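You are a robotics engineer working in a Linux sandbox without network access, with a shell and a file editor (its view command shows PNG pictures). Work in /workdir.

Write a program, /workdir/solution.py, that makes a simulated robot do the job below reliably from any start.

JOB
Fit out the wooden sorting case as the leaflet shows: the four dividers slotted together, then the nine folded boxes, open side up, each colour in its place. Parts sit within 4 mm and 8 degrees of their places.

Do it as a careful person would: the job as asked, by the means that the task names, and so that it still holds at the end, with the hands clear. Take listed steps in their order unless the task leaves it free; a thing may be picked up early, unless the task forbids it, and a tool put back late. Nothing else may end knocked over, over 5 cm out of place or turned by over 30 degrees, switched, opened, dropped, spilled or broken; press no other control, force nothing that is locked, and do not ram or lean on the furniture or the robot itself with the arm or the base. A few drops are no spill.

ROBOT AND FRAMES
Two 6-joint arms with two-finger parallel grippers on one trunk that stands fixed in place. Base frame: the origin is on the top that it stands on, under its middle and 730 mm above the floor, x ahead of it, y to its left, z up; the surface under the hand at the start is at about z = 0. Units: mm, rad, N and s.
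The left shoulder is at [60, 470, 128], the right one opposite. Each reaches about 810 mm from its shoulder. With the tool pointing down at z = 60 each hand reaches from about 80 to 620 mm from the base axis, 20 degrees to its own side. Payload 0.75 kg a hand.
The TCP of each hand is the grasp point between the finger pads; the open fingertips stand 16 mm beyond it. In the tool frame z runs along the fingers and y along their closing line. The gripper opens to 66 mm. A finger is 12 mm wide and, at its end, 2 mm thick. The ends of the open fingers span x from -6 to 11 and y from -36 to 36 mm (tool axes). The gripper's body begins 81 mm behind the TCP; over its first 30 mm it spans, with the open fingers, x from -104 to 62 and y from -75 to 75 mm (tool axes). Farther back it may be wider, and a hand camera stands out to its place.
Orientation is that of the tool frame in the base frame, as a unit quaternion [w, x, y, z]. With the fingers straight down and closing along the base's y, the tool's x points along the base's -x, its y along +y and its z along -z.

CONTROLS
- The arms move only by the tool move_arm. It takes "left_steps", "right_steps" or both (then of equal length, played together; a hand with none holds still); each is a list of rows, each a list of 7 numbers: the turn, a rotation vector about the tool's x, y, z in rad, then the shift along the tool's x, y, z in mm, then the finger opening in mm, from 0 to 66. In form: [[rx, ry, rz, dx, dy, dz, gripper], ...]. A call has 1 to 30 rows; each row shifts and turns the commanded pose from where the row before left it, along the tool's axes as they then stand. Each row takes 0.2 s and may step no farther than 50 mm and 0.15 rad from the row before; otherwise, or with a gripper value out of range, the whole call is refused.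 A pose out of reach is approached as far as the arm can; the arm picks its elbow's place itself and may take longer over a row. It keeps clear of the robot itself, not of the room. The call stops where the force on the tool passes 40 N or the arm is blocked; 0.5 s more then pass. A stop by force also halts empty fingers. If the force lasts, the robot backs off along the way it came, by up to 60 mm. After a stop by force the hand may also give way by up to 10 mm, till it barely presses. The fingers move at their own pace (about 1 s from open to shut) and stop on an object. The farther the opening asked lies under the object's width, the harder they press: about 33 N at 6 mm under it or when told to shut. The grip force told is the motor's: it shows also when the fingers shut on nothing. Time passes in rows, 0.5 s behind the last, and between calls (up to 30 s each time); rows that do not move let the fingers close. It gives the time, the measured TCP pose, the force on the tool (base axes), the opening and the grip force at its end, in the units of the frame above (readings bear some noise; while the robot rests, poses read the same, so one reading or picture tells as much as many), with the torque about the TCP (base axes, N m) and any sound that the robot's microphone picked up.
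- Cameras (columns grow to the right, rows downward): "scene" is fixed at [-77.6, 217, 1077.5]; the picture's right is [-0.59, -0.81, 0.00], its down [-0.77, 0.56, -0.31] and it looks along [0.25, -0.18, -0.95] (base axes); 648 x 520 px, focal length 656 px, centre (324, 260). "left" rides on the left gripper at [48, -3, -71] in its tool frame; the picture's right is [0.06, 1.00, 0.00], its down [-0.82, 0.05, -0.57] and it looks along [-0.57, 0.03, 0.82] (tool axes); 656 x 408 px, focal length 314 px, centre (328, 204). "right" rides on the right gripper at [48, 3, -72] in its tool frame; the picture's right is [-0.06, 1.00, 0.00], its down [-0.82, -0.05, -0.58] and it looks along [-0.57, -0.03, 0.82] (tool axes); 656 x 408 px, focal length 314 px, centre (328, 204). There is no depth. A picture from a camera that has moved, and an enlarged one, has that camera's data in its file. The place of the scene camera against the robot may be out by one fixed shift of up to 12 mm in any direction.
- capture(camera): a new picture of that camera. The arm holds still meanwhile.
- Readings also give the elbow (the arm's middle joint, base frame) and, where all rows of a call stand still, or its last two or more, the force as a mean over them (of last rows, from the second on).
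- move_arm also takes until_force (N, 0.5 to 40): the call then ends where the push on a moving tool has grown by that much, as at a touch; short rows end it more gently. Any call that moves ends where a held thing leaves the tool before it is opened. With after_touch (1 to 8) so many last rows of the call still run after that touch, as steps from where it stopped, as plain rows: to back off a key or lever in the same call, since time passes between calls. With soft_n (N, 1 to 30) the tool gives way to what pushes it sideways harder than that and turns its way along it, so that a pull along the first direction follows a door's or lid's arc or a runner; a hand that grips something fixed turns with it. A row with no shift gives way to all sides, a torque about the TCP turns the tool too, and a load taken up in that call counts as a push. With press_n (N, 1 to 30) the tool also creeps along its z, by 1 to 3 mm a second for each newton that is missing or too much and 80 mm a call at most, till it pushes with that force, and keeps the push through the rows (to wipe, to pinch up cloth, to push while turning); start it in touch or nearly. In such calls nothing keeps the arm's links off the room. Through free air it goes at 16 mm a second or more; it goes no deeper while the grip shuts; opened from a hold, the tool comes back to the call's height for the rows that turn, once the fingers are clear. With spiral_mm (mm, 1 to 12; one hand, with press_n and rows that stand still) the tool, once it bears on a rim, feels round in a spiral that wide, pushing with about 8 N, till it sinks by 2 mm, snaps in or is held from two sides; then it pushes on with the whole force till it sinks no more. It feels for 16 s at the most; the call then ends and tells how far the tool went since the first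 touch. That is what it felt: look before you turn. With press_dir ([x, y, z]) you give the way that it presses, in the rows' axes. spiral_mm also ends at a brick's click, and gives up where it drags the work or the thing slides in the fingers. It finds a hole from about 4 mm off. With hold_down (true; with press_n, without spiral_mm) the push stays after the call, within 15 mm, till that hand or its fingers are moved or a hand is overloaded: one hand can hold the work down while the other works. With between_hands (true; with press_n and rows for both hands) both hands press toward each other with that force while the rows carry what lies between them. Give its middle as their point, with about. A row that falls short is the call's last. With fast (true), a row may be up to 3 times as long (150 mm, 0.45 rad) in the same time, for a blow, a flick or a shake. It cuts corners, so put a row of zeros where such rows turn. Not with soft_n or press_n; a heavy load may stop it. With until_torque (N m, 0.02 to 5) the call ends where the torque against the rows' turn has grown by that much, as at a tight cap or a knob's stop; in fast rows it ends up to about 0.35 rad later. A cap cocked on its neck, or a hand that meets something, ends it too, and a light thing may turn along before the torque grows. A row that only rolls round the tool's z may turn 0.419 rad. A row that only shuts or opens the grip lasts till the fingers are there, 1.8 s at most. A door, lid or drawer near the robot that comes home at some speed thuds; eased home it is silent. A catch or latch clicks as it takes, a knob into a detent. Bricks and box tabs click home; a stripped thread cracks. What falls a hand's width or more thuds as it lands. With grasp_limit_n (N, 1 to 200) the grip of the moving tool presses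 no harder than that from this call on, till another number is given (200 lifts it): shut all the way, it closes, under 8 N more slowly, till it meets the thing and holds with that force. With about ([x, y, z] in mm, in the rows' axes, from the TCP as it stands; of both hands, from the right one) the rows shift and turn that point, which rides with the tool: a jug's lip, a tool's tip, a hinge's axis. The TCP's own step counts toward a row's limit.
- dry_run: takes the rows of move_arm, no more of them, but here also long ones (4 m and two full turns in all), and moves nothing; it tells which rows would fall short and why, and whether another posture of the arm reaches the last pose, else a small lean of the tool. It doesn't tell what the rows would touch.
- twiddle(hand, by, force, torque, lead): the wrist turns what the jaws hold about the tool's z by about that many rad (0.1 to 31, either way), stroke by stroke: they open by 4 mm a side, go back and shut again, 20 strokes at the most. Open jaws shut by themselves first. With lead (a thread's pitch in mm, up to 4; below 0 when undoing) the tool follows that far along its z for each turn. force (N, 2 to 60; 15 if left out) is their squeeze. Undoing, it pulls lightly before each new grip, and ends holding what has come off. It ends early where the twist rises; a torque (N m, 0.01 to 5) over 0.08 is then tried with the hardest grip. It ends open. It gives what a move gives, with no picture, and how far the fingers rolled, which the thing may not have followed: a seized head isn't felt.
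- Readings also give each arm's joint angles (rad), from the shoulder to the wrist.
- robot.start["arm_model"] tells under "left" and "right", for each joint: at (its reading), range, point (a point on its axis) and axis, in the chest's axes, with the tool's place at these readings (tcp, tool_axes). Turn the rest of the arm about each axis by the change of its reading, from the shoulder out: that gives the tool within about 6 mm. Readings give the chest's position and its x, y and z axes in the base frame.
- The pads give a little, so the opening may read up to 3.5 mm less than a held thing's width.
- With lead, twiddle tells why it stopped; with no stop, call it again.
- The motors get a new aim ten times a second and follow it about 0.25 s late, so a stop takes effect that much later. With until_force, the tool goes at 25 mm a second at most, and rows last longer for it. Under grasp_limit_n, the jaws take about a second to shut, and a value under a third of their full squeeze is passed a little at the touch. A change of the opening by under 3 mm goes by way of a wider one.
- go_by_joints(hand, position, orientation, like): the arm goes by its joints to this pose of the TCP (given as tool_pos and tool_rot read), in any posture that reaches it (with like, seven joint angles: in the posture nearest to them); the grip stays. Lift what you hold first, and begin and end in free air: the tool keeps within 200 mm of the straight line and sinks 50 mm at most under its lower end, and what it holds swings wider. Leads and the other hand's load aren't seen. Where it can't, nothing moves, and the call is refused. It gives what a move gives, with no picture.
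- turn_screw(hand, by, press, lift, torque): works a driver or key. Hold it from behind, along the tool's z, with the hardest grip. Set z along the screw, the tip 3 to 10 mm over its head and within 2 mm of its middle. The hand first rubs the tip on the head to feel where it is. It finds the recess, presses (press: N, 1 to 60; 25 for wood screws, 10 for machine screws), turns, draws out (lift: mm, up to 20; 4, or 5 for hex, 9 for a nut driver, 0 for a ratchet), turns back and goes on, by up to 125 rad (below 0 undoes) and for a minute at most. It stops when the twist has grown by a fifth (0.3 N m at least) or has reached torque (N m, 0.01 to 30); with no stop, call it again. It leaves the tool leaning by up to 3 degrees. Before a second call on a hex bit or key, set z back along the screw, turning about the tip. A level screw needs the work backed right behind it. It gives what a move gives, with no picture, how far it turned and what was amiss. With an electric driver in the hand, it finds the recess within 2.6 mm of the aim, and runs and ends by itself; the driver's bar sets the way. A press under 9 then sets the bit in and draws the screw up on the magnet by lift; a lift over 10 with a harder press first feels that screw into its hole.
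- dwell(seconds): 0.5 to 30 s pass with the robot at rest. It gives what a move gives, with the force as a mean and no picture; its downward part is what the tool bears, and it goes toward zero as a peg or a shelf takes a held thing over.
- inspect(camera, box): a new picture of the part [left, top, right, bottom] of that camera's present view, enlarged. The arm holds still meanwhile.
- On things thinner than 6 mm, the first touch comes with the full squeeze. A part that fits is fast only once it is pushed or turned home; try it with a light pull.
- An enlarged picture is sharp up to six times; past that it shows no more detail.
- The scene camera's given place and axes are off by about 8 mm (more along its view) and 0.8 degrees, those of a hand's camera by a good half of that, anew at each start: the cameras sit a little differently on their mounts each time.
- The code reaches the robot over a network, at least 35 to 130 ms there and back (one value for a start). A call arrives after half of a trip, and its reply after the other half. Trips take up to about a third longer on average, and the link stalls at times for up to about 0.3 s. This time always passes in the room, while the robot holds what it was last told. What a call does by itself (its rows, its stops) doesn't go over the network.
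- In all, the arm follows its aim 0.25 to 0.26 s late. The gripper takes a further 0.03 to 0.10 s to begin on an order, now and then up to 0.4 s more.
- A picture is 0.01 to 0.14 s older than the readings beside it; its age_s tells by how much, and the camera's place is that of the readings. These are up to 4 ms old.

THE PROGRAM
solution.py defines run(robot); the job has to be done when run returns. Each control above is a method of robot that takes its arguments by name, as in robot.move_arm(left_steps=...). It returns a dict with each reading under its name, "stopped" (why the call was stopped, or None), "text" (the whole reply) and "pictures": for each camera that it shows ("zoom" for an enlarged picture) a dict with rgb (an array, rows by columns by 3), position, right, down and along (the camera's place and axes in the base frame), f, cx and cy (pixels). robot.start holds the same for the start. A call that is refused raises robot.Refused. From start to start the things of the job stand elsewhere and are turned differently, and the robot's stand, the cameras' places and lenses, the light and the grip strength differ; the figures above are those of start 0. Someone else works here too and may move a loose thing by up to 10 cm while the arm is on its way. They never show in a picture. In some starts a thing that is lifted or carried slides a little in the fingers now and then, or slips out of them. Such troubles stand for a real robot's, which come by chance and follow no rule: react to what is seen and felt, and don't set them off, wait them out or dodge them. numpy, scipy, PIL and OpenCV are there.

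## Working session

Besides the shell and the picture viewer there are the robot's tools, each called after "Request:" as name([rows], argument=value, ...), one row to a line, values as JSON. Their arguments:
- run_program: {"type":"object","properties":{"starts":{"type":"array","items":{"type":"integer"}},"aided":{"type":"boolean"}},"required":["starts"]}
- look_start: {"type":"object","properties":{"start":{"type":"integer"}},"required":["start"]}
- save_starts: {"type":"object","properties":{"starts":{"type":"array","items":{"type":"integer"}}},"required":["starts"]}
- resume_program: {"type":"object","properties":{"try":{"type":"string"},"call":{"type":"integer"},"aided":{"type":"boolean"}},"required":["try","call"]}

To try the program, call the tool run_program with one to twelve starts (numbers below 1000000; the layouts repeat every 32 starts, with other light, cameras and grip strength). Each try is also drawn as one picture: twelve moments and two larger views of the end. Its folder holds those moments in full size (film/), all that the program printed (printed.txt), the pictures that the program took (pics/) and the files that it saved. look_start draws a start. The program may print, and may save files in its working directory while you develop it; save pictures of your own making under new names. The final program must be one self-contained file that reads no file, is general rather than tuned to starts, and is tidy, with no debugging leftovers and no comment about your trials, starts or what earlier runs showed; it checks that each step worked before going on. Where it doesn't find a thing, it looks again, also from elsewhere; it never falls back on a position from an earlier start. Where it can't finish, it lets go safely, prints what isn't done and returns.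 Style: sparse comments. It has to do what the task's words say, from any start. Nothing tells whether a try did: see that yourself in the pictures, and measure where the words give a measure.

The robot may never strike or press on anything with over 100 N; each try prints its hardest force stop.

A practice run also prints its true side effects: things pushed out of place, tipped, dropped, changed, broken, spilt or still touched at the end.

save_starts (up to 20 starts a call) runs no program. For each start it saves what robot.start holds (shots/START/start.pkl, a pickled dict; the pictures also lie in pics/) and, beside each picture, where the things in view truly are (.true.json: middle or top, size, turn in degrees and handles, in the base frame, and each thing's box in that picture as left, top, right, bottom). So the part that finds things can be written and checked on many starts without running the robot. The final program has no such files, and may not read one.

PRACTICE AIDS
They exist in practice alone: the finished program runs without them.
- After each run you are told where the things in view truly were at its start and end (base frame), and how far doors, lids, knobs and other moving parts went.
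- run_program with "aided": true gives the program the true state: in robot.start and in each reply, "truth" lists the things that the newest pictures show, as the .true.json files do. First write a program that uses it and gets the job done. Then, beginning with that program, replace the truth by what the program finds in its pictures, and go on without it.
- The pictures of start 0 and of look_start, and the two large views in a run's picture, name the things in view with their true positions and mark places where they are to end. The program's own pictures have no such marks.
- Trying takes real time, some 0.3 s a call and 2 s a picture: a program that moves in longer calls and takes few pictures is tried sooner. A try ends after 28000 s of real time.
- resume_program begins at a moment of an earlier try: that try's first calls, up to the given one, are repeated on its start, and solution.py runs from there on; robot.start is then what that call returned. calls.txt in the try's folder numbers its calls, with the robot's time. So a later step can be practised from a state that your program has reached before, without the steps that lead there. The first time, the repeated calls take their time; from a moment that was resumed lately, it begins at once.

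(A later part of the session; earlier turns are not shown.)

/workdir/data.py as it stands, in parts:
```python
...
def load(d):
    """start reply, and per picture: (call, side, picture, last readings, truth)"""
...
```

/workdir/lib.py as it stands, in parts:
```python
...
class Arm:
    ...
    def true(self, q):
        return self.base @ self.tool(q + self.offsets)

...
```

Request:
run_program(starts=[6,8,9,23,3,7,16,0,1,4,5,29])

```text
start 6: the program ran to its end; ended at 884 s after 552 calls; force stops 0; side effects: none; picture: runs/021_start6/film.png
truly, at the start (base frame, mm): wooden sorting case middle [277.0, 57.0, 20.0], turned -90.0 degrees; dark divider middle [84.0, 260.0, 15.0], turned 150.0 degrees; dark divider middle [299.0, 290.0, 17.0], turned -90.0 degrees; white divider middle [239.0, 290.0, 17.0], turned -90.0 degrees; white divider middle [429.0, 338.0, 17.0], turned 15.0 degrees; red card cell middle [230.0, -234.0, 23.0], turned -9.0 degrees; orange card cell middle [372.0, -398.0, 14.0], turned -116.0 degrees; yellow card cell middle [167.0, -159.0, 23.0], turned 87.0 degrees; green card cell middle [323.0, -218.0, 23.0], turned 52.0 degrees; teal card cell middle [247.0, -425.0, 14.0], turned 116.0 degrees; blue card cell middle [91.0, -133.0, 21.0], turned 81.0 degrees; purple card cell middle [336.0, -105.0, 23.0], turned -165.0 degrees; pink card cell middle [93.0, -249.0, 22.0], turned -68.0 degrees; white card cell middle [349.0, -306.0, 23.0], turned 138.0 degrees; sorting case board middle [369.0, 44.0, 8.0], turned -90.0 degrees; sorting case leaflet middle [535.0, 43.0, 142.0], turned -90.0 degrees
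truly, at the end (base frame, mm): wooden sorting case middle [277.0, 57.0, 20.0], turned -90.0 degrees; dark divider middle [307.0, 56.0, 23.0], turned 90.0 degrees; dark divider middle [246.0, 56.0, 23.0], turned -91.0 degrees; white divider middle [276.0, 26.0, 23.0], turned 0.0 degrees; white divider middle [277.0, 87.0, 23.0], turned 0.0 degrees; red card cell middle [337.0, 117.0, 29.0], turned -1.0 degrees; orange card cell middle [339.0, 55.0, 29.0], turned -91.0 degrees; yellow card cell middle [339.0, -6.0, 29.0], turned 90.0 degrees; green card cell middle [279.0, 118.0, 29.0], turned -1.0 degrees; teal card cell middle [278.0, 54.0, 29.0], turned 89.0 degrees; blue card cell middle [278.0, -5.0, 29.0], turned -1.0 degrees; purple card cell middle [217.0, 116.0, 29.0], turned 179.0 degrees; pink card cell middle [216.0, 56.0, 29.0], turned 180.0 degrees; white card cell middle [214.0, -5.0, 29.0], turned 179.0 degrees
FAULT drop dark divider [238.0, 47.6, 93.5]
Trying again: the left arm was stopped on its way: the held thing left the tool.
FAULT deny white divider
FAULT drop orange box [361.2, -251.1, 102.8]
Trying again: the right arm was stopped on its way: the held thing left the tool.
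FAULT drop yellow box [220.4, -108.7, 109.2]
Trying again: the right arm was stopped on its way: the held thing left the tool.
All parts are in place.
time 884.3 cpu 63

start 8: the program ran to its end; ended at 869 s after 531 calls; force stops 0; side effects: none; picture: runs/021_start8/film.png
truly, at the start (base frame, mm): wooden sorting case middle [328.0, 2.0, 20.0], turned -91.0 degrees; dark divider middle [132.0, 200.0, 15.0], turned 1.0 degrees; dark divider middle [304.0, 224.0, 17.0], turned 177.0 degrees; white divider middle [469.0, 284.0, 17.0], turned -155.0 degrees; white divider middle [174.0, 318.0, 17.0], turned 100.0 degrees; red card cell middle [214.0, -227.0, 23.0], turned -144.0 degrees; orange card cell middle [402.0, -329.0, 23.0], turned -95.0 degrees; yellow card cell middle [305.0, -468.0, 14.0], turned 149.0 degrees; green card cell middle [392.0, -250.0, 23.0], turned 177.0 degrees; teal card cell middle [75.0, -303.0, 14.0], turned 75.0 degrees; blue card cell middle [493.0, -302.0, 23.0], turned -76.0 degrees; purple card cell middle [415.0, -150.0, 23.0], turned 85.0 degrees; pink card cell middle [156.0, 18.0, 23.0], turned -75.0 degrees; white card cell middle [305.0, -252.0, 23.0], turned -166.0 degrees; sorting case board middle [420.0, -12.0, 8.0], turned -91.0 degrees; sorting case leaflet middle [586.0, -15.0, 142.0], turned -91.0 degrees
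truly, at the end (base frame, mm): wooden sorting case middle [327.0, 1.0, 20.0], turned -91.0 degrees; dark divider middle [358.0, 1.0, 23.0], turned 89.0 degrees; dark divider middle [297.0, 1.0, 23.0], turned 89.0 degrees; white divider middle [328.0, 32.0, 23.0], turned 179.0 degrees; white divider middle [327.0, -30.0, 23.0], turned -1.0 degrees; red card cell middle [389.0, 62.0, 29.0], turned 179.0 degrees; orange card cell middle [391.0, 0.0, 29.0], turned -91.0 degrees; yellow card cell middle [388.0, -62.0, 29.0], turned 179.0 degrees; green card cell middle [329.0, 63.0, 29.0], turned 89.0 degrees; teal card cell middle [329.0, 1.0, 29.0], turned 89.0 degrees; blue card cell middle [326.0, -60.0, 29.0], turned -91.0 degrees; purple card cell middle [267.0, 62.0, 29.0], turned 89.0 degrees; pink card cell middle [265.0, 0.0, 29.0], turned -91.0 degrees; white card cell middle [265.0, -61.0, 29.0], turned 179.0 degrees
FAULT drop dark divider [300.6, 132.9, 93.5]
Trying again: the left arm was stopped on its way: the held thing left the tool.
FAULT deny white divider
FAULT drop yellow box [363.0, -205.4, 99.5]
Trying again: the right arm was stopped on its way: the held thing left the tool.
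FAULT drop green box [351.8, -38.6, 107.4]
Trying again: the right arm was stopped on its way: the held thing left the tool.
All parts are in place.
time 869.3 cpu 70

start 9: the program ran to its end; ended at 800 s after 498 calls; force stops 0; side effects: none; picture: runs/021_start9/film.png
truly, at the start (base frame, mm): wooden sorting case middle [341.0, -5.0, 20.0], turned 173.0 degrees; dark divider middle [204.0, 288.0, 17.0], turned -135.0 degrees; dark divider middle [410.0, 385.0, 17.0], turned -93.0 degrees; white divider middle [289.0, 315.0, 17.0], turned -90.0 degrees; white divider middle [447.0, 359.0, 17.0], turned 96.0 degrees; red card cell middle [502.0, -246.0, 23.0], turned -78.0 degrees; orange card cell middle [360.0, -253.0, 23.0], turned 73.0 degrees; yellow card cell middle [177.0, 58.0, 23.0], turned -107.0 degrees; green card cell middle [411.0, -164.0, 23.0], turned -87.0 degrees; teal card cell middle [266.0, -165.0, 23.0], turned -114.0 degrees; blue card cell middle [146.0, -209.0, 21.0], turned 73.0 degrees; purple card cell middle [494.0, -377.0, 14.0], turned 68.0 degrees; pink card cell middle [379.0, -366.0, 14.0], turned -33.0 degrees; white card cell middle [148.0, -356.0, 14.0], turned -29.0 degrees; sorting case board middle [422.0, 70.0, 8.0], turned -90.0 degrees; sorting case leaflet middle [588.0, 70.0, 142.0], turned -90.0 degrees
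truly, at the end (base frame, mm): wooden sorting case middle [341.0, -4.0, 20.0], turned 173.0 degrees; dark divider middle [338.0, -35.0, 23.0], turned 173.0 degrees; dark divider middle [345.0, 26.0, 23.0], turned -7.0 degrees; white divider middle [372.0, -8.0, 23.0], turned -97.0 degrees; white divider middle [311.0, 0.0, 23.0], turned 83.0 degrees; red card cell middle [286.0, 64.0, 29.0], turned -8.0 degrees; orange card cell middle [349.0, 56.0, 29.0], turned 83.0 degrees; yellow card cell middle [409.0, 48.0, 29.0], turned -98.0 degrees; green card cell middle [280.0, 4.0, 29.0], turned -97.0 degrees; teal card cell middle [341.0, -3.0, 29.0], turned -97.0 degrees; blue card cell middle [402.0, -12.0, 29.0], turned -7.0 degrees; purple card cell middle [272.0, -57.0, 29.0], turned 83.0 degrees; pink card cell middle [334.0, -66.0, 29.0], turned -7.0 degrees; white card cell middle [394.0, -73.0, 29.0], turned 83.0 degrees
FAULT drop dark divider [309.2, 6.0, 92.9]
Trying again: the left arm was stopped on its way: the held thing left the tool.
Trying again: the dark divider did not slide in.
FAULT drop pink box [359.9, -219.4, 102.1]
Trying again: the right arm was stopped on its way: the held thing left the tool.
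FAULT drop white box [314.7, -153.7, 96.7]
Trying again: the right arm was stopped on its way: the held thing left the tool.
All parts are in place.
time 799.7 cpu 58

start 23: the program ran to its end; ended at 831 s after 514 calls; force stops 0; side effects: none; picture: runs/021_start23/film.png
truly, at the start (base frame, mm): wooden sorting case middle [309.0, 205.0, 20.0], turned -92.0 degrees; dark divider middle [197.0, 507.0, 17.0], turned -63.0 degrees; dark divider middle [336.0, 438.0, 17.0], turned -92.0 degrees; white divider middle [294.0, 505.0, 17.0], turned -102.0 degrees; white divider middle [441.0, 476.0, 17.0], turned 36.0 degrees; red card cell middle [402.0, -45.0, 23.0], turned -154.0 degrees; orange card cell middle [268.0, -234.0, 14.0], turned 148.0 degrees; yellow card cell middle [177.0, 59.0, 23.0], turned 38.0 degrees; green card cell middle [478.0, -136.0, 23.0], turned 58.0 degrees; teal card cell middle [75.0, -175.0, 14.0], turned -91.0 degrees; blue card cell middle [240.0, -36.0, 23.0], turned 9.0 degrees; purple card cell middle [385.0, 41.0, 23.0], turned -89.0 degrees; pink card cell middle [416.0, -266.0, 14.0], turned -25.0 degrees; white card cell middle [143.0, -31.0, 23.0], turned -15.0 degrees; sorting case board middle [401.0, 191.0, 8.0], turned -92.0 degrees; sorting case leaflet middle [567.0, 186.0, 142.0], turned -92.0 degrees
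truly, at the end (base frame, mm): wooden sorting case middle [308.0, 206.0, 20.0], turned -92.0 degrees; dark divider middle [339.0, 205.0, 23.0], turned -91.0 degrees; dark divider middle [277.0, 207.0, 23.0], turned -91.0 degrees; white divider middle [308.0, 175.0, 23.0], turned 179.0 degrees; white divider middle [309.0, 237.0, 23.0], turned -2.0 degrees; red card cell middle [371.0, 267.0, 29.0], turned 178.0 degrees; orange card cell middle [369.0, 204.0, 29.0], turned 179.0 degrees; yellow card cell middle [366.0, 142.0, 29.0], turned -2.0 degrees; green card cell middle [310.0, 267.0, 29.0], turned 88.0 degrees; teal card cell middle [308.0, 207.0, 29.0], turned -92.0 degrees; blue card cell middle [307.0, 145.0, 29.0], turned -2.0 degrees; purple card cell middle [247.0, 268.0, 29.0], turned -92.0 degrees; pink card cell middle [246.0, 207.0, 29.0], turned -2.0 degrees; white card cell middle [244.0, 146.0, 29.0], turned -2.0 degrees; sorting case board middle [401.0, 191.0, 8.0], turned -92.0 degrees; sorting case leaflet middle [567.0, 186.0, 142.0], turned -92.0 degrees
FAULT drop dark divider [334.5, 318.6, 92.7]
Trying again: the left arm was stopped on its way: the held thing left the tool.
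FAULT deny dark divider
FAULT drop yellow box [271.8, 91.0, 102.8]
Trying again: the left arm was stopped on its way: the held thing left the tool.
FAULT drop purple box [260.9, 230.4, 100.5]
Trying again: the left arm was stopped on its way: the held thing left the tool.
All parts are in place.
time 831.2 cpu 68

start 3: the program ran to its end; ended at 713 s after 449 calls; force stops 0; side effects: none; picture: runs/021_start3/film.png
truly, at the start (base frame, mm): wooden sorting case middle [238.0, -27.0, 20.0], turned -5.0 degrees; dark divider middle [279.0, 312.0, 17.0], turned -110.0 degrees; dark divider middle [389.0, 206.0, 17.0], turned -86.0 degrees; white divider middle [441.0, 246.0, 17.0], turned 78.0 degrees; white divider middle [143.0, 271.0, 9.0], turned -70.0 degrees; red card cell middle [436.0, -446.0, 14.0], turned 64.0 degrees; orange card cell middle [146.0, -301.0, 21.0], turned 152.0 degrees; yellow card cell middle [148.0, -216.0, 21.0], turned 66.0 degrees; green card cell middle [399.0, -316.0, 23.0], turned 96.0 degrees; teal card cell middle [315.0, -470.0, 14.0], turned -19.0 degrees; blue card cell middle [323.0, -180.0, 23.0], turned -88.0 degrees; purple card cell middle [246.0, -187.0, 23.0], turned 173.0 degrees; pink card cell middle [400.0, -31.0, 23.0], turned 167.0 degrees; white card cell middle [322.0, -299.0, 23.0], turned -74.0 degrees; sorting case board middle [422.0, -30.0, 8.0], turned -90.0 degrees; sorting case leaflet middle [588.0, -30.0, 142.0], turned -90.0 degrees
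truly, at the end (base frame, mm): wooden sorting case middle [238.0, -27.0, 20.0], turned -5.0 degrees; dark divider middle [241.0, 3.0, 23.0], turned 175.0 degrees; dark divider middle [235.0, -58.0, 23.0], turned -5.0 degrees; white divider middle [207.0, -25.0, 23.0], turned 85.0 degrees; white divider middle [269.0, -30.0, 23.0], turned 85.0 degrees; red card cell middle [181.0, 39.0, 29.0], turned 86.0 degrees; orange card cell middle [242.0, 35.0, 29.0], turned 175.0 degrees; yellow card cell middle [304.0, 29.0, 29.0], turned 86.0 degrees; green card cell middle [177.0, -22.0, 29.0], turned 85.0 degrees; teal card cell middle [238.0, -28.0, 29.0], turned -4.0 degrees; blue card cell middle [300.0, -34.0, 29.0], turned -95.0 degrees; purple card cell middle [171.0, -84.0, 29.0], turned 176.0 degrees; pink card cell middle [233.0, -88.0, 29.0], turned 175.0 degrees; white card cell middle [294.0, -93.0, 29.0], turned -95.0 degrees
FAULT drop dark divider [245.1, 10.4, 97.4]
Trying again: the left arm was stopped on its way: the held thing left the tool.
FAULT drop red box [272.6, -172.3, 102.6]
Trying again: the right arm was stopped on its way: the held thing left the tool.
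FAULT drop white box [304.2, -194.7, 107.4]
Trying again: the right arm was stopped on its way: the held thing left the tool.
All parts are in place.
time 713.4 cpu 62

start 7: the program ran to its end; ended at 856 s after 484 calls; force stops 0; side effects: none; picture: runs/021_start7/film.png
truly, at the start (base frame, mm): wooden sorting case middle [353.0, -13.0, 20.0], turned -88.0 degrees; dark divider middle [347.0, 201.0, 17.0], turned 179.0 degrees; dark divider middle [113.0, 213.0, 9.0], turned 127.0 degrees; white divider middle [147.0, 34.0, 17.0], turned -98.0 degrees; white divider middle [408.0, 317.0, 17.0], turned 67.0 degrees; red card cell middle [311.0, -243.0, 23.0], turned -86.0 degrees; orange card cell middle [482.0, -429.0, 14.0], turned -47.0 degrees; yellow card cell middle [168.0, -112.0, 23.0], turned -175.0 degrees; green card cell middle [197.0, -256.0, 23.0], turned 128.0 degrees; teal card cell middle [371.0, -465.0, 14.0], turned 81.0 degrees; blue card cell middle [310.0, -159.0, 23.0], turned -87.0 degrees; purple card cell middle [398.0, -158.0, 23.0], turned -86.0 degrees; pink card cell middle [281.0, -444.0, 14.0], turned -67.0 degrees; white card cell middle [426.0, -239.0, 23.0], turned 75.0 degrees
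truly, at the end (base frame, mm): wooden sorting case middle [354.0, -12.0, 20.0], turned -88.0 degrees; dark divider middle [324.0, -14.0, 23.0], turned -88.0 degrees; dark divider middle [385.0, -11.0, 23.0], turned 92.0 degrees; white divider middle [355.0, -44.0, 23.0], turned -178.0 degrees; white divider middle [354.0, 18.0, 23.0], turned -178.0 degrees; red card cell middle [415.0, 50.0, 29.0], turned -88.0 degrees; orange card cell middle [416.0, -13.0, 29.0], turned -89.0 degrees; yellow card cell middle [417.0, -72.0, 29.0], turned -89.0 degrees; green card cell middle [353.0, 49.0, 29.0], turned 92.0 degrees; teal card cell middle [353.0, -14.0, 29.0], turned 92.0 degrees; blue card cell middle [357.0, -75.0, 29.0], turned -88.0 degrees; purple card cell middle [291.0, 46.0, 29.0], turned -88.0 degrees; pink card cell middle [293.0, -15.0, 29.0], turned -88.0 degrees; white card cell middle [295.0, -77.0, 29.0], turned 92.0 degrees
FAULT drop dark divider [338.8, 28.4, 176.1]
Trying again: the left arm was stopped on its way: the held thing left the tool.
FAULT drop blue box [339.4, -96.5, 108.5]
Trying again: the right arm was stopped on its way: the held thing left the tool.
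FAULT drop pink box [288.9, -246.6, 97.6]
Trying again: the right arm was stopped on its way: the held thing left the tool.
All parts are in place.
time 855.7 cpu 57

start 16: the program ran to its end; ended at 868 s after 506 calls; force stops 0; side effects: none; picture: runs/021_start16/film.png
truly, at the start (base frame, mm): wooden sorting case middle [319.0, 90.0, 20.0], turned -89.0 degrees; dark divider middle [263.0, 312.0, 17.0], turned -109.0 degrees; dark divider middle [364.0, 411.0, 17.0], turned -93.0 degrees; white divider middle [109.0, 275.0, 2.0], turned -101.0 degrees; white divider middle [394.0, 325.0, 17.0], turned -89.0 degrees; red card cell middle [124.0, -94.0, 19.0], turned 57.0 degrees; orange card cell middle [334.0, -343.0, 14.0], turned 124.0 degrees; yellow card cell middle [304.0, -165.0, 23.0], turned 177.0 degrees; green card cell middle [499.0, -265.0, 23.0], turned -58.0 degrees; teal card cell middle [409.0, -133.0, 23.0], turned -124.0 degrees; blue card cell middle [494.0, -185.0, 23.0], turned -171.0 degrees; purple card cell middle [276.0, -70.0, 23.0], turned -174.0 degrees; pink card cell middle [158.0, -187.0, 23.0], turned 170.0 degrees; white card cell middle [209.0, -390.0, 14.0], turned 102.0 degrees; sorting case board middle [412.0, 80.0, 8.0], turned -89.0 degrees; sorting case leaflet middle [578.0, 84.0, 142.0], turned -89.0 degrees
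truly, at the end (base frame, mm): wooden sorting case middle [319.0, 90.0, 20.0], turned -89.0 degrees; dark divider middle [350.0, 90.0, 23.0], turned -89.0 degrees; dark divider middle [289.0, 90.0, 23.0], turned -89.0 degrees; white divider middle [320.0, 59.0, 23.0], turned -179.0 degrees; white divider middle [319.0, 121.0, 23.0], turned 1.0 degrees; red card cell middle [378.0, 153.0, 29.0], turned 91.0 degrees; orange card cell middle [378.0, 91.0, 29.0], turned 91.0 degrees; yellow card cell middle [384.0, 28.0, 29.0], turned -179.0 degrees; green card cell middle [317.0, 151.0, 29.0], turned -89.0 degrees; teal card cell middle [319.0, 89.0, 29.0], turned -88.0 degrees; blue card cell middle [322.0, 28.0, 29.0], turned -179.0 degrees; purple card cell middle [258.0, 150.0, 29.0], turned -90.0 degrees; pink card cell middle [257.0, 88.0, 29.0], turned -179.0 degrees; white card cell middle [260.0, 27.0, 29.0], turned 91.0 degrees
FAULT drop white divider [313.0, 50.9, 155.6]
Trying again: the left arm was stopped on its way: the held thing left the tool.
FAULT drop teal box [209.9, -38.2, 97.1]
Trying again: the right arm was stopped on its way: the held thing left the tool.
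FAULT drop purple box [260.1, 132.2, 109.2]
Trying again: the left arm was stopped on its way: the held thing left the tool.
Trying again: the purple box is not in the fingers.
All parts are in place.
time 867.9 cpu 56

start 0: the program ran to its end; ended at 815 s after 507 calls; force stops 0; side effects: none; picture: runs/021_start0/film.png
truly, at the start (base frame, mm): wooden sorting case middle [279.0, 82.0, 20.0], turned -90.0 degrees; dark divider middle [87.0, 161.0, 8.0], turned -96.0 degrees; dark divider middle [411.0, 220.0, 17.0], turned 92.0 degrees; white divider middle [239.0, 315.0, 17.0], turned -90.0 degrees; white divider middle [299.0, 343.0, 17.0], turned 63.0 degrees; red card cell middle [107.0, -33.0, 23.0], turned -49.0 degrees; orange card cell middle [205.0, -119.0, 23.0], turned -95.0 degrees; yellow card cell middle [245.0, -374.0, 14.0], turned -10.0 degrees; green card cell middle [220.0, -243.0, 23.0], turned -109.0 degrees; teal card cell middle [98.0, -226.0, 21.0], turned 136.0 degrees; blue card cell middle [49.0, -317.0, 14.0], turned -82.0 degrees; purple card cell middle [319.0, -154.0, 23.0], turned -80.0 degrees; pink card cell middle [113.0, -113.0, 23.0], turned -93.0 degrees; white card cell middle [367.0, -363.0, 14.0], turned 142.0 degrees; sorting case leaflet middle [538.0, 70.0, 142.0], turned -90.0 degrees; sorting case board middle [372.0, 70.0, 8.0], turned -90.0 degrees
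truly, at the end (base frame, mm): wooden sorting case middle [280.0, 82.0, 20.0], turned -90.0 degrees; dark divider middle [310.0, 82.0, 23.0], turned -90.0 degrees; dark divider middle [249.0, 82.0, 23.0], turned 90.0 degrees; white divider middle [280.0, 51.0, 23.0], turned -180.0 degrees; white divider middle [280.0, 113.0, 23.0], turned 0.0 degrees; red card cell middle [340.0, 144.0, 29.0], turned -90.0 degrees; orange card cell middle [341.0, 82.0, 29.0], turned -90.0 degrees; yellow card cell middle [341.0, 21.0, 29.0], turned -90.0 degrees; green card cell middle [279.0, 144.0, 29.0], turned -90.0 degrees; teal card cell middle [280.0, 82.0, 29.0], turned 0.0 degrees; blue card cell middle [280.0, 19.0, 29.0], turned 0.0 degrees; purple card cell middle [218.0, 143.0, 29.0], turned 180.0 degrees; pink card cell middle [219.0, 82.0, 29.0], turned -90.0 degrees; white card cell middle [218.0, 19.0, 29.0], turned -180.0 degrees
FAULT drop dark divider [82.9, 156.7, 90.2]
Trying again: the left arm was stopped on its way: the held thing left the tool.
FAULT deny white divider
FAULT drop orange box [283.7, 2.3, 109.6]
Trying again: the left arm was stopped on its way: the held thing left the tool.
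Trying again: the yellow box does not go into its cell.
FAULT drop blue box [165.6, -151.9, 97.8]
Trying again: the right arm was stopped on its way: the held thing left the tool.
All parts are in place.
time 814.9 cpu 60

start 1: the program ran to its end; ended at 714 s after 451 calls; force stops 0; side effects: none; picture: runs/021_start1/film.png
truly, at the start (base frame, mm): wooden sorting case middle [274.0, 41.0, 20.0], turned -89.0 degrees; dark divider middle [129.0, 180.0, 17.0], turned -99.0 degrees; dark divider middle [290.0, 274.0, 17.0], turned -89.0 degrees; white divider middle [313.0, 252.0, 17.0], turned -91.0 degrees; white divider middle [198.0, 315.0, 17.0], turned 82.0 degrees; red card cell middle [318.0, -226.0, 23.0], turned -131.0 degrees; orange card cell middle [458.0, -312.0, 23.0], turned -98.0 degrees; yellow card cell middle [111.0, -100.0, 23.0], turned -180.0 degrees; green card cell middle [378.0, -401.0, 14.0], turned -31.0 degrees; teal card cell middle [241.0, -340.0, 20.0], turned -175.0 degrees; blue card cell middle [121.0, -9.0, 23.0], turned -161.0 degrees; purple card cell middle [331.0, -150.0, 23.0], turned 0.0 degrees; pink card cell middle [200.0, -151.0, 23.0], turned 135.0 degrees; white card cell middle [84.0, -263.0, 19.0], turned 96.0 degrees; sorting case board middle [367.0, 31.0, 8.0], turned -89.0 degrees; sorting case leaflet middle [533.0, 34.0, 142.0], turned -89.0 degrees
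truly, at the end (base frame, mm): wooden sorting case middle [274.0, 42.0, 20.0], turned -89.0 degrees; dark divider middle [243.0, 41.0, 23.0], turned -89.0 degrees; dark divider middle [305.0, 42.0, 23.0], turned -89.0 degrees; white divider middle [273.0, 72.0, 23.0], turned -179.0 degrees; white divider middle [274.0, 11.0, 23.0], turned 1.0 degrees; red card cell middle [336.0, 103.0, 29.0], turned -89.0 degrees; orange card cell middle [337.0, 42.0, 29.0], turned -89.0 degrees; yellow card cell middle [337.0, -19.0, 29.0], turned -179.0 degrees; green card cell middle [275.0, 102.0, 29.0], turned 1.0 degrees; teal card cell middle [276.0, 40.0, 29.0], turned 1.0 degrees; blue card cell middle [275.0, -20.0, 29.0], turned -179.0 degrees; purple card cell middle [213.0, 101.0, 29.0], turned 1.0 degrees; pink card cell middle [212.0, 40.0, 29.0], turned 91.0 degrees; white card cell middle [213.0, -22.0, 29.0], turned 92.0 degrees
FAULT drop dark divider [219.1, 112.0, 93.2]
Trying again: the left arm was stopped on its way: the held thing left the tool.
FAULT deny white divider
FAULT drop green box [363.6, -327.8, 98.6]
Trying again: the right arm was stopped on its way: the held thing left the tool.
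FAULT drop blue box [127.1, -16.0, 106.2]
Trying again: the right arm was stopped on its way: the held thing left the tool.
All parts are in place.
time 713.9 cpu 65

start 4: the program ran to its end; ended at 811 s after 472 calls; force stops 0; side effects: none; picture: runs/021_start4/film.png
truly, at the start (base frame, mm): wooden sorting case middle [308.0, 96.0, 20.0], turned -90.0 degrees; dark divider middle [170.0, 242.0, 17.0], turned 79.0 degrees; dark divider middle [391.0, 427.0, 17.0], turned 140.0 degrees; white divider middle [231.0, 353.0, 17.0], turned -83.0 degrees; white divider middle [441.0, 109.0, 17.0], turned -88.0 degrees; red card cell middle [113.0, -110.0, 19.0], turned 26.0 degrees; orange card cell middle [379.0, -162.0, 23.0], turned -64.0 degrees; yellow card cell middle [374.0, -239.0, 23.0], turned -1.0 degrees; green card cell middle [227.0, -242.0, 23.0], turned 174.0 degrees; teal card cell middle [475.0, -182.0, 23.0], turned 85.0 degrees; blue card cell middle [153.0, 45.0, 23.0], turned 13.0 degrees; purple card cell middle [425.0, -77.0, 23.0], turned 104.0 degrees; pink card cell middle [306.0, -382.0, 14.0], turned -100.0 degrees; white card cell middle [119.0, -257.0, 20.0], turned 102.0 degrees; sorting case board middle [401.0, 85.0, 8.0], turned -90.0 degrees; sorting case leaflet middle [567.0, 85.0, 142.0], turned -90.0 degrees
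truly, at the end (base frame, mm): wooden sorting case middle [309.0, 96.0, 20.0], turned -90.0 degrees; dark divider middle [339.0, 96.0, 23.0], turned 90.0 degrees; dark divider middle [278.0, 95.0, 23.0], turned 90.0 degrees; white divider middle [309.0, 126.0, 23.0], turned 0.0 degrees; white divider middle [309.0, 65.0, 23.0], turned 0.0 degrees; red card cell middle [371.0, 158.0, 29.0], turned 1.0 degrees; orange card cell middle [369.0, 97.0, 29.0], turned -90.0 degrees; yellow card cell middle [372.0, 34.0, 29.0], turned 0.0 degrees; green card cell middle [308.0, 157.0, 29.0], turned 180.0 degrees; teal card cell middle [309.0, 96.0, 29.0], turned 0.0 degrees; blue card cell middle [308.0, 34.0, 29.0], turned 0.0 degrees; purple card cell middle [247.0, 157.0, 29.0], turned 180.0 degrees; pink card cell middle [249.0, 95.0, 29.0], turned -91.0 degrees; white card cell middle [248.0, 35.0, 29.0], turned 180.0 degrees
FAULT drop dark divider [229.0, 185.3, 91.0]
Trying again: the left arm was stopped on its way: the held thing left the tool.
FAULT drop orange box [184.7, -75.6, 100.0]
Trying again: the right arm was stopped on its way: the held thing left the tool.
Trying again: the yellow box does not go into its cell.
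FAULT drop white box [217.9, -17.7, 105.9]
Trying again: the right arm was stopped on its way: the held thing left the tool.
All parts are in place.
time 811.2 cpu 69

start 5: the program ran to its end; ended at 808 s after 500 calls; force stops 0; side effects: none; picture: runs/021_start5/film.png
truly, at the start (base frame, mm): wooden sorting case middle [270.0, -12.0, 20.0], turned -4.0 degrees; dark divider middle [192.0, 272.0, 17.0], turned -146.0 degrees; dark divider middle [352.0, 240.0, 17.0], turned 71.0 degrees; white divider middle [289.0, 215.0, 17.0], turned -90.0 degrees; white divider middle [461.0, 299.0, 17.0], turned -105.0 degrees; red card cell middle [310.0, -358.0, 23.0], turned -109.0 degrees; orange card cell middle [413.0, -272.0, 23.0], turned -59.0 degrees; yellow card cell middle [209.0, -284.0, 23.0], turned -6.0 degrees; green card cell middle [504.0, -449.0, 14.0], turned 16.0 degrees; teal card cell middle [130.0, -232.0, 19.0], turned 161.0 degrees; blue card cell middle [437.0, 31.0, 23.0], turned -139.0 degrees; purple card cell middle [397.0, -188.0, 23.0], turned -166.0 degrees; pink card cell middle [323.0, -452.0, 14.0], turned -10.0 degrees; white card cell middle [496.0, -298.0, 23.0], turned 114.0 degrees; sorting case board middle [422.0, -30.0, 8.0], turned -90.0 degrees
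truly, at the end (base frame, mm): wooden sorting case middle [270.0, -12.0, 20.0], turned -4.0 degrees; dark divider middle [272.0, 19.0, 23.0], turned 175.0 degrees; dark divider middle [267.0, -43.0, 23.0], turned 176.0 degrees; white divider middle [300.0, -14.0, 23.0], turned -94.0 degrees; white divider middle [239.0, -9.0, 23.0], turned -94.0 degrees; red card cell middle [214.0, 54.0, 29.0], turned -94.0 degrees; orange card cell middle [274.0, 49.0, 29.0], turned -95.0 degrees; yellow card cell middle [334.0, 44.0, 29.0], turned -95.0 degrees; green card cell middle [209.0, -7.0, 29.0], turned -4.0 degrees; teal card cell middle [269.0, -14.0, 29.0], turned 176.0 degrees; blue card cell middle [331.0, -16.0, 29.0], turned 176.0 degrees; purple card cell middle [204.0, -70.0, 29.0], turned 176.0 degrees; pink card cell middle [265.0, -73.0, 29.0], turned -4.0 degrees; white card cell middle [325.0, -79.0, 29.0], turned 86.0 degrees
FAULT drop dark divider [302.8, 106.1, 96.7]
Trying again: the left arm was stopped on its way: the held thing left the tool.
FAULT drop red box [262.3, -175.4, 102.9]
Trying again: the right arm was stopped on its way: the held thing left the tool.
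FAULT drop green box [383.5, -261.0, 96.5]
Trying again: the right arm was stopped on its way: the held thing left the tool.
All parts are in place.
time 807.8 cpu 73

start 29: the program ran to its end; ended at 879 s after 518 calls; force stops 0; side effects: none; picture: runs/021_start29/film.png
truly, at the start (base frame, mm): wooden sorting case middle [330.0, 194.0, 20.0], turned -96.0 degrees; dark divider middle [206.0, 482.0, 17.0], turned -66.0 degrees; dark divider middle [455.0, 479.0, 17.0], turned -91.0 degrees; white divider middle [283.0, 442.0, 17.0], turned -92.0 degrees; white divider middle [403.0, 437.0, 17.0], turned -92.0 degrees; red card cell middle [434.0, -250.0, 14.0], turned -57.0 degrees; orange card cell middle [225.0, -257.0, 14.0], turned -166.0 degrees; yellow card cell middle [304.0, -15.0, 23.0], turned 41.0 degrees; green card cell middle [120.0, -44.0, 21.0], turned -169.0 degrees; teal card cell middle [107.0, -145.0, 19.0], turned -170.0 degrees; blue card cell middle [165.0, 292.0, 23.0], turned 158.0 degrees; purple card cell middle [406.0, 28.0, 23.0], turned -63.0 degrees; pink card cell middle [312.0, -105.0, 23.0], turned -78.0 degrees; white card cell middle [441.0, -144.0, 23.0], turned 173.0 degrees; sorting case board middle [405.0, 192.0, 8.0], turned -92.0 degrees; sorting case leaflet middle [571.0, 185.0, 142.0], turned -92.0 degrees
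truly, at the end (base frame, mm): wooden sorting case middle [330.0, 194.0, 20.0], turned -96.0 degrees; dark divider middle [299.0, 197.0, 23.0], turned -96.0 degrees; dark divider middle [361.0, 191.0, 23.0], turned -96.0 degrees; white divider middle [327.0, 164.0, 23.0], turned -5.0 degrees; white divider middle [333.0, 224.0, 23.0], turned -6.0 degrees; red card cell middle [396.0, 250.0, 29.0], turned -95.0 degrees; orange card cell middle [390.0, 188.0, 29.0], turned 174.0 degrees; yellow card cell middle [385.0, 127.0, 29.0], turned 84.0 degrees; green card cell middle [336.0, 255.0, 29.0], turned 174.0 degrees; teal card cell middle [328.0, 193.0, 29.0], turned 174.0 degrees; blue card cell middle [323.0, 134.0, 29.0], turned 174.0 degrees; purple card cell middle [273.0, 261.0, 29.0], turned -96.0 degrees; pink card cell middle [268.0, 201.0, 29.0], turned -96.0 degrees; white card cell middle [261.0, 139.0, 29.0], turned 174.0 degrees; sorting case board middle [405.0, 192.0, 8.0], turned -92.0 degrees; sorting case leaflet middle [571.0, 185.0, 142.0], turned -92.0 degrees
FAULT drop dark divider [248.9, 351.5, 90.8]
Trying again: the left arm was stopped on its way: the held thing left the tool.
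FAULT drop yellow box [372.5, 107.2, 100.8]
Trying again: the left arm was stopped on its way: the held thing left the tool.
FAULT drop white box [182.3, -1.6, 101.3]
Trying again: the right arm was stopped on its way: the held thing left the tool.
All parts are in place.
time 878.7 cpu 63
```

View /workdir/runs/021_start9/film.png

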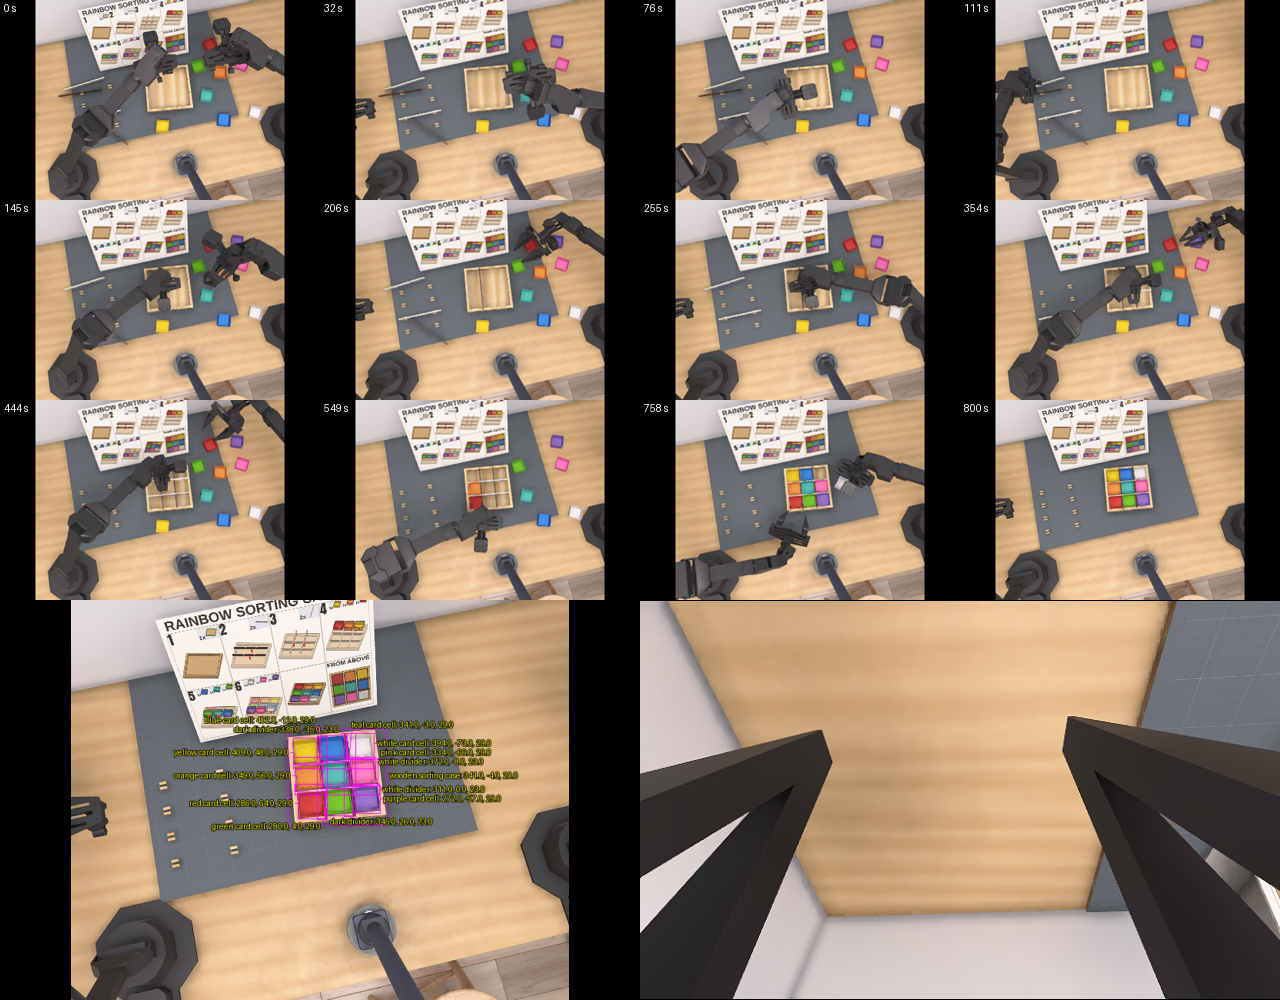

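```bash
cd /workdir && rm -rf src_old6 && cp -r src src_old6 && ls shots/9 shots/9/pics runs/021_start9/film && python - <<'E'
import json,glob
for s in (9,3):
    f=sorted(glob.glob(f'shots/{s}/pics/*scene*.true.json'))[0]
    d=json.load(open(f))
    d=d if isinstance(d,list) else d.get('things',d)
    print(s,json.dumps(d)[:900])
E
```

```text
runs/021_start9/film:
00_0s.png
01_32s.png
02_76s.png
03_111s.png
04_145s.png
05_206s.png
06_255s.png
07_354s.png
08_444s.png
09_549s.png
10_758s.png
11_800s.png

shots/9:
pics
start.pkl

shots/9/pics:
000_left.json
000_left.png
000_left.true.json
000_right.json
000_right.png
000_right.true.json
000_scene.json
000_scene.png
000_scene.true.json
9 [{"name": "wooden sorting case", "centre": [341.0, -5.0, 20.0], "size": [200.0, 200.0, 22.0], "yaw": 173.0, "tilt": 0, "foot_top_z": [9.0, 31.0], "box": [286, 168, 410, 293]}, {"name": "dark divider", "centre": [204.0, 288.0, 17.0], "size": [193.0, 4.0, 16.0], "yaw": -135.0, "tilt": 0, "foot_top_z": [9.0, 25.0], "box": [194, 345, 242, 377]}, {"name": "dark divider", "centre": [410.0, 385.0, 17.0], "size": [193.0, 4.0, 16.0], "yaw": -93.0, "tilt": 0, "foot_top_z": [9.0, 25.0], "box": [59, 230, 173, 253]}, {"name": "white divider", "centre": [289.0, 315.0, 17.0], "size": [187.0, 4.0, 16.0], "yaw": -90.0, "tilt": 0, "foot_top_z": [9.0, 25.0], "box": [153, 285, 223, 304]}, {"name": "white divider", "centre": [447.0, 359.0, 17.0], "size": [187.0, 4.0, 16.0], "yaw": 96.0, "tilt": 0, "foot_top_z": [9.0, 25.0], "box": [74, 200, 181, 236]}, {"name": "red card cell", "centre": [502.0, -246.0, 23.0
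3 [{"name": "wooden sorting case", "centre": [238.0, -27.0, 20.0], "size": [200.0, 200.0, 22.0], "yaw": -5.0, "tilt": 0, "foot_top_z": [9.0, 31.0], "box": [232, 205, 363, 330]}, {"name": "dark divider", "centre": [279.0, 312.0, 17.0], "size": [193.0, 4.0, 16.0], "yaw": -110.0, "tilt": 0, "foot_top_z": [9.0, 25.0], "box": [154, 196, 190, 226]}, {"name": "dark divider", "centre": [389.0, 206.0, 17.0], "size": [193.0, 4.0, 16.0], "yaw": -86.0, "tilt": 0, "foot_top_z": [9.0, 25.0], "box": [179, 154, 193, 160]}, {"name": "white divider", "centre": [441.0, 246.0, 17.0], "size": [187.0, 4.0, 16.0], "yaw": 78.0, "tilt": 0, "foot_top_z": [9.0, 25.0], "box": [178, 120, 231, 152]}, {"name": "white divider", "centre": [143.0, 271.0, 9.0], "size": [187.0, 4.0, 16.0], "yaw": -70.0, "tilt": 100, "foot_top_z": [0.0, 18.0], "box": [103, 257, 193, 266]}, {"name": "red card cell", "centre": [436.0, -446.0, 1
```

```bash
cd /workdir && python - <<'E'
import json,glob,collections
keys=collections.Counter();names=collections.Counter();Y={}
for s in range(32):
    for f in glob.glob(f'shots/{s}/pics/*.true.json'):
        for e in json.load(open(f)):
            keys.update(e.keys());names[e['name']]+=1
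            if e['name']=='wooden sorting case':Y[s]=(e['yaw'],e['centre'][:2])
print(keys);print(names);print(Y)
E
ls start0/pics pics | head -30
```

```text
pics:

start0/pics:
000_left.json
000_left.png
000_right.json
000_right.png
000_scene.json
000_scene.pngTraceback (most recent call last):
  File "<stdin>", line 6, in <module>
AttributeError: 'str' object has no attribute 'keys'
```

Request:
look_start(start=9)

```text
time: 0.0
left_tool_pos: [349.3, 51.2, 220.1]
left_tool_rot: [-0.005, 0.003, 1.0, 0.007]
left_wrist_force: [1.2, -1.8, 2.4]
left_wrist_torque: [0.05, 0.05, -0.03]
left_width: 66.0
left_grip_force: 0.1
left_joint angles: [0.967, 0.627, 0.0, 0.66, 0.002, 1.873, 0.96]
left_elbow: [187.1, 285.2, 335.9]
right_tool_pos: [303.2, -181.6, 287.0]
right_tool_rot: [-0.004, -0.001, 1.0, -0.006]
right_wrist_force: [-0.1, 1.0, -0.7]
right_wrist_torque: [0.02, 0.01, 0.01]
right_width: 66.0
right_grip_force: 0.0
right_joint angles: [0.871, 0.094, 0.0, 1.255, 0.0, 1.808, 0.867]
right_elbow: [116.8, -402.9, 420.9]
chest position: [-0.2, -0.0, 128.0]
chest axes: [[1.0, 0.0, 0.0], [0.0, 1.0, 0.0], [0.0, 0.0, 1.0]]
pictures: runs/022_start9/pics/000_scene.png, runs/022_start9/pics/000_right.png, runs/022_start9/pics/000_left.png
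```

View /workdir/runs/022_start9/pics/000_scene.png

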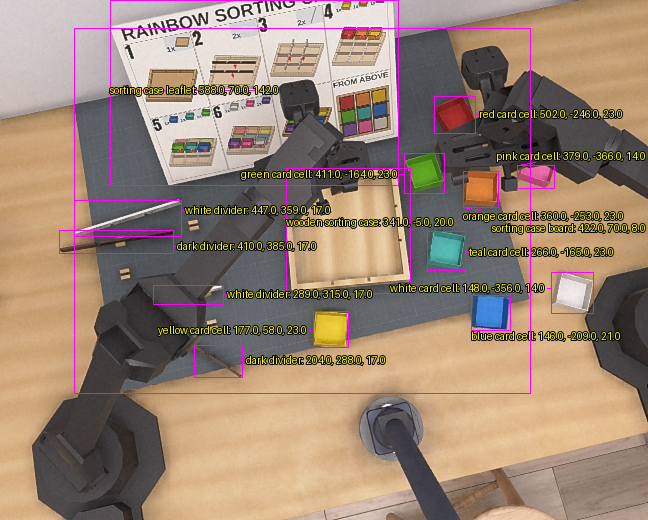

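```bash
cd /workdir && python - <<'E'
import json,glob,collections
keys=collections.Counter();names=collections.Counter();Y={}
for s in range(32):
    for f in glob.glob(f'shots/{s}/pics/*.true.json'):
        d=json.load(open(f))
        if isinstance(d,dict):
            keys.update('top:'+k for k in d); d=d.get('things',[])
        for e in d:
            keys.update(e.keys());names[e['name']]+=1
            if e['name']=='wooden sorting case':Y[s]=(e['yaw'],e['centre'][:2])
print(keys);print(names);print(Y)
E
head -c 600 shots/9/pics/000_scene.true.json; echo; tail -c 600 shots/9/pics/000_scene.true.json
```

```text
Counter({'name': 1521, 'centre': 1521, 'size': 1521, 'yaw': 1521, 'tilt': 1521, 'foot_top_z': 1521, 'box': 970, 'top:time_s': 96, 'top:things': 96})
Counter({'dark divider': 192, 'white divider': 192, 'wooden sorting case': 96, 'red card cell': 96, 'orange card cell': 96, 'yellow card cell': 96, 'green card cell': 96, 'teal card cell': 96, 'blue card cell': 96, 'purple card cell': 96, 'pink card cell': 96, 'white card cell': 96, 'sorting case board': 90, 'sorting case leaflet': 87})
{0: (-90.0, [279.0, 82.0]), 1: (-89.0, [274.0, 41.0]), 2: (-87.0, [317.0, 106.0]), 3: (-5.0, [238.0, -27.0]), 4: (-90.0, [308.0, 96.0]), 5: (-4.0, [270.0, -12.0]), 6: (-90.0, [277.0, 57.0]), 7: (-88.0, [353.0, -13.0]), 8: (-91.0, [328.0, 2.0]), 9: (173.0, [341.0, -5.0]), 10: (0.0, [367.0, 76.0]), 11: (-13.0, [249.0, 32.0]), 12: (-90.0, [329.0, 82.0]), 13: (-90.0, [331.0, 85.0]), 14: (-92.0, [313.0, 91.0]), 15: (-88.0, [321.0, 99.0]), 16: (-89.0, [319.0, 90.0]), 17: (-89.0, [313.0, 102.0]), 18: (-90.0, [323.0, -14.0]), 19: (-94.0, [260.0, 46.0]), 20: (-90.0, [320.0, 87.0]), 21: (-179.0, [360.0, 77.0]), 22: (-90.0, [318.0, -11.0]), 23: (-92.0, [309.0, 205.0]), 24: (91.0, [186.0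, 34.0]), 25: (174.0, [241.0, 186.0]), 26: (-90.0, [327.0, 52.0]), 27: (-90.0, [329.0, 82.0]), 28: (-92.0, [315.0, 96.0]), 29: (-96.0, [330.0, 194.0]), 30: (-89.0, [300.0, 58.0]), 31: (-90.0, [280.0, -18.0])}
{"time_s": 0.0, "things": [{"name": "wooden sorting case", "centre": [341.0, -5.0, 20.0], "size": [200.0, 200.0, 22.0], "yaw": 173.0, "tilt": 0, "foot_top_z": [9.0, 31.0], "box": [286, 168, 410, 293]}, {"name": "dark divider", "centre": [204.0, 288.0, 17.0], "size": [193.0, 4.0, 16.0], "yaw": -135.0, "tilt": 0, "foot_top_z": [9.0, 25.0], "box": [194, 345, 242, 377]}, {"name": "dark divider", "centre": [410.0, 385.0, 17.0], "size": [193.0, 4.0, 16.0], "yaw": -93.0, "tilt": 0, "foot_top_z": [9.0, 25.0], "box": [59, 230, 173, 253]}, {"name": "white divider", "centre": [289.0, 315.0, 17.0], "size"
yaw": -33.0, "tilt": 0, "foot_top_z": [0.0, 27.0], "box": [517, 165, 554, 188]}, {"name": "white card cell", "centre": [148.0, -356.0, 14.0], "size": [53.0, 53.0, 27.0], "yaw": -29.0, "tilt": 0, "foot_top_z": [0.0, 27.0], "box": [551, 272, 593, 313]}, {"name": "sorting case board", "centre": [422.0, 70.0, 8.0], "size": [710.0, 535.0, 15.0], "yaw": -90.0, "tilt": 0, "foot_top_z": [0.0, 15.0], "box": [74, 28, 530, 393]}, {"name": "sorting case leaflet", "centre": [588.0, 70.0, 142.0], "size": [420.0, 193.0, 265.0], "yaw": -90.0, "tilt": 0, "foot_top_z": [9.0, 274.0], "box": [110, 0, 398, 185]}]}
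```

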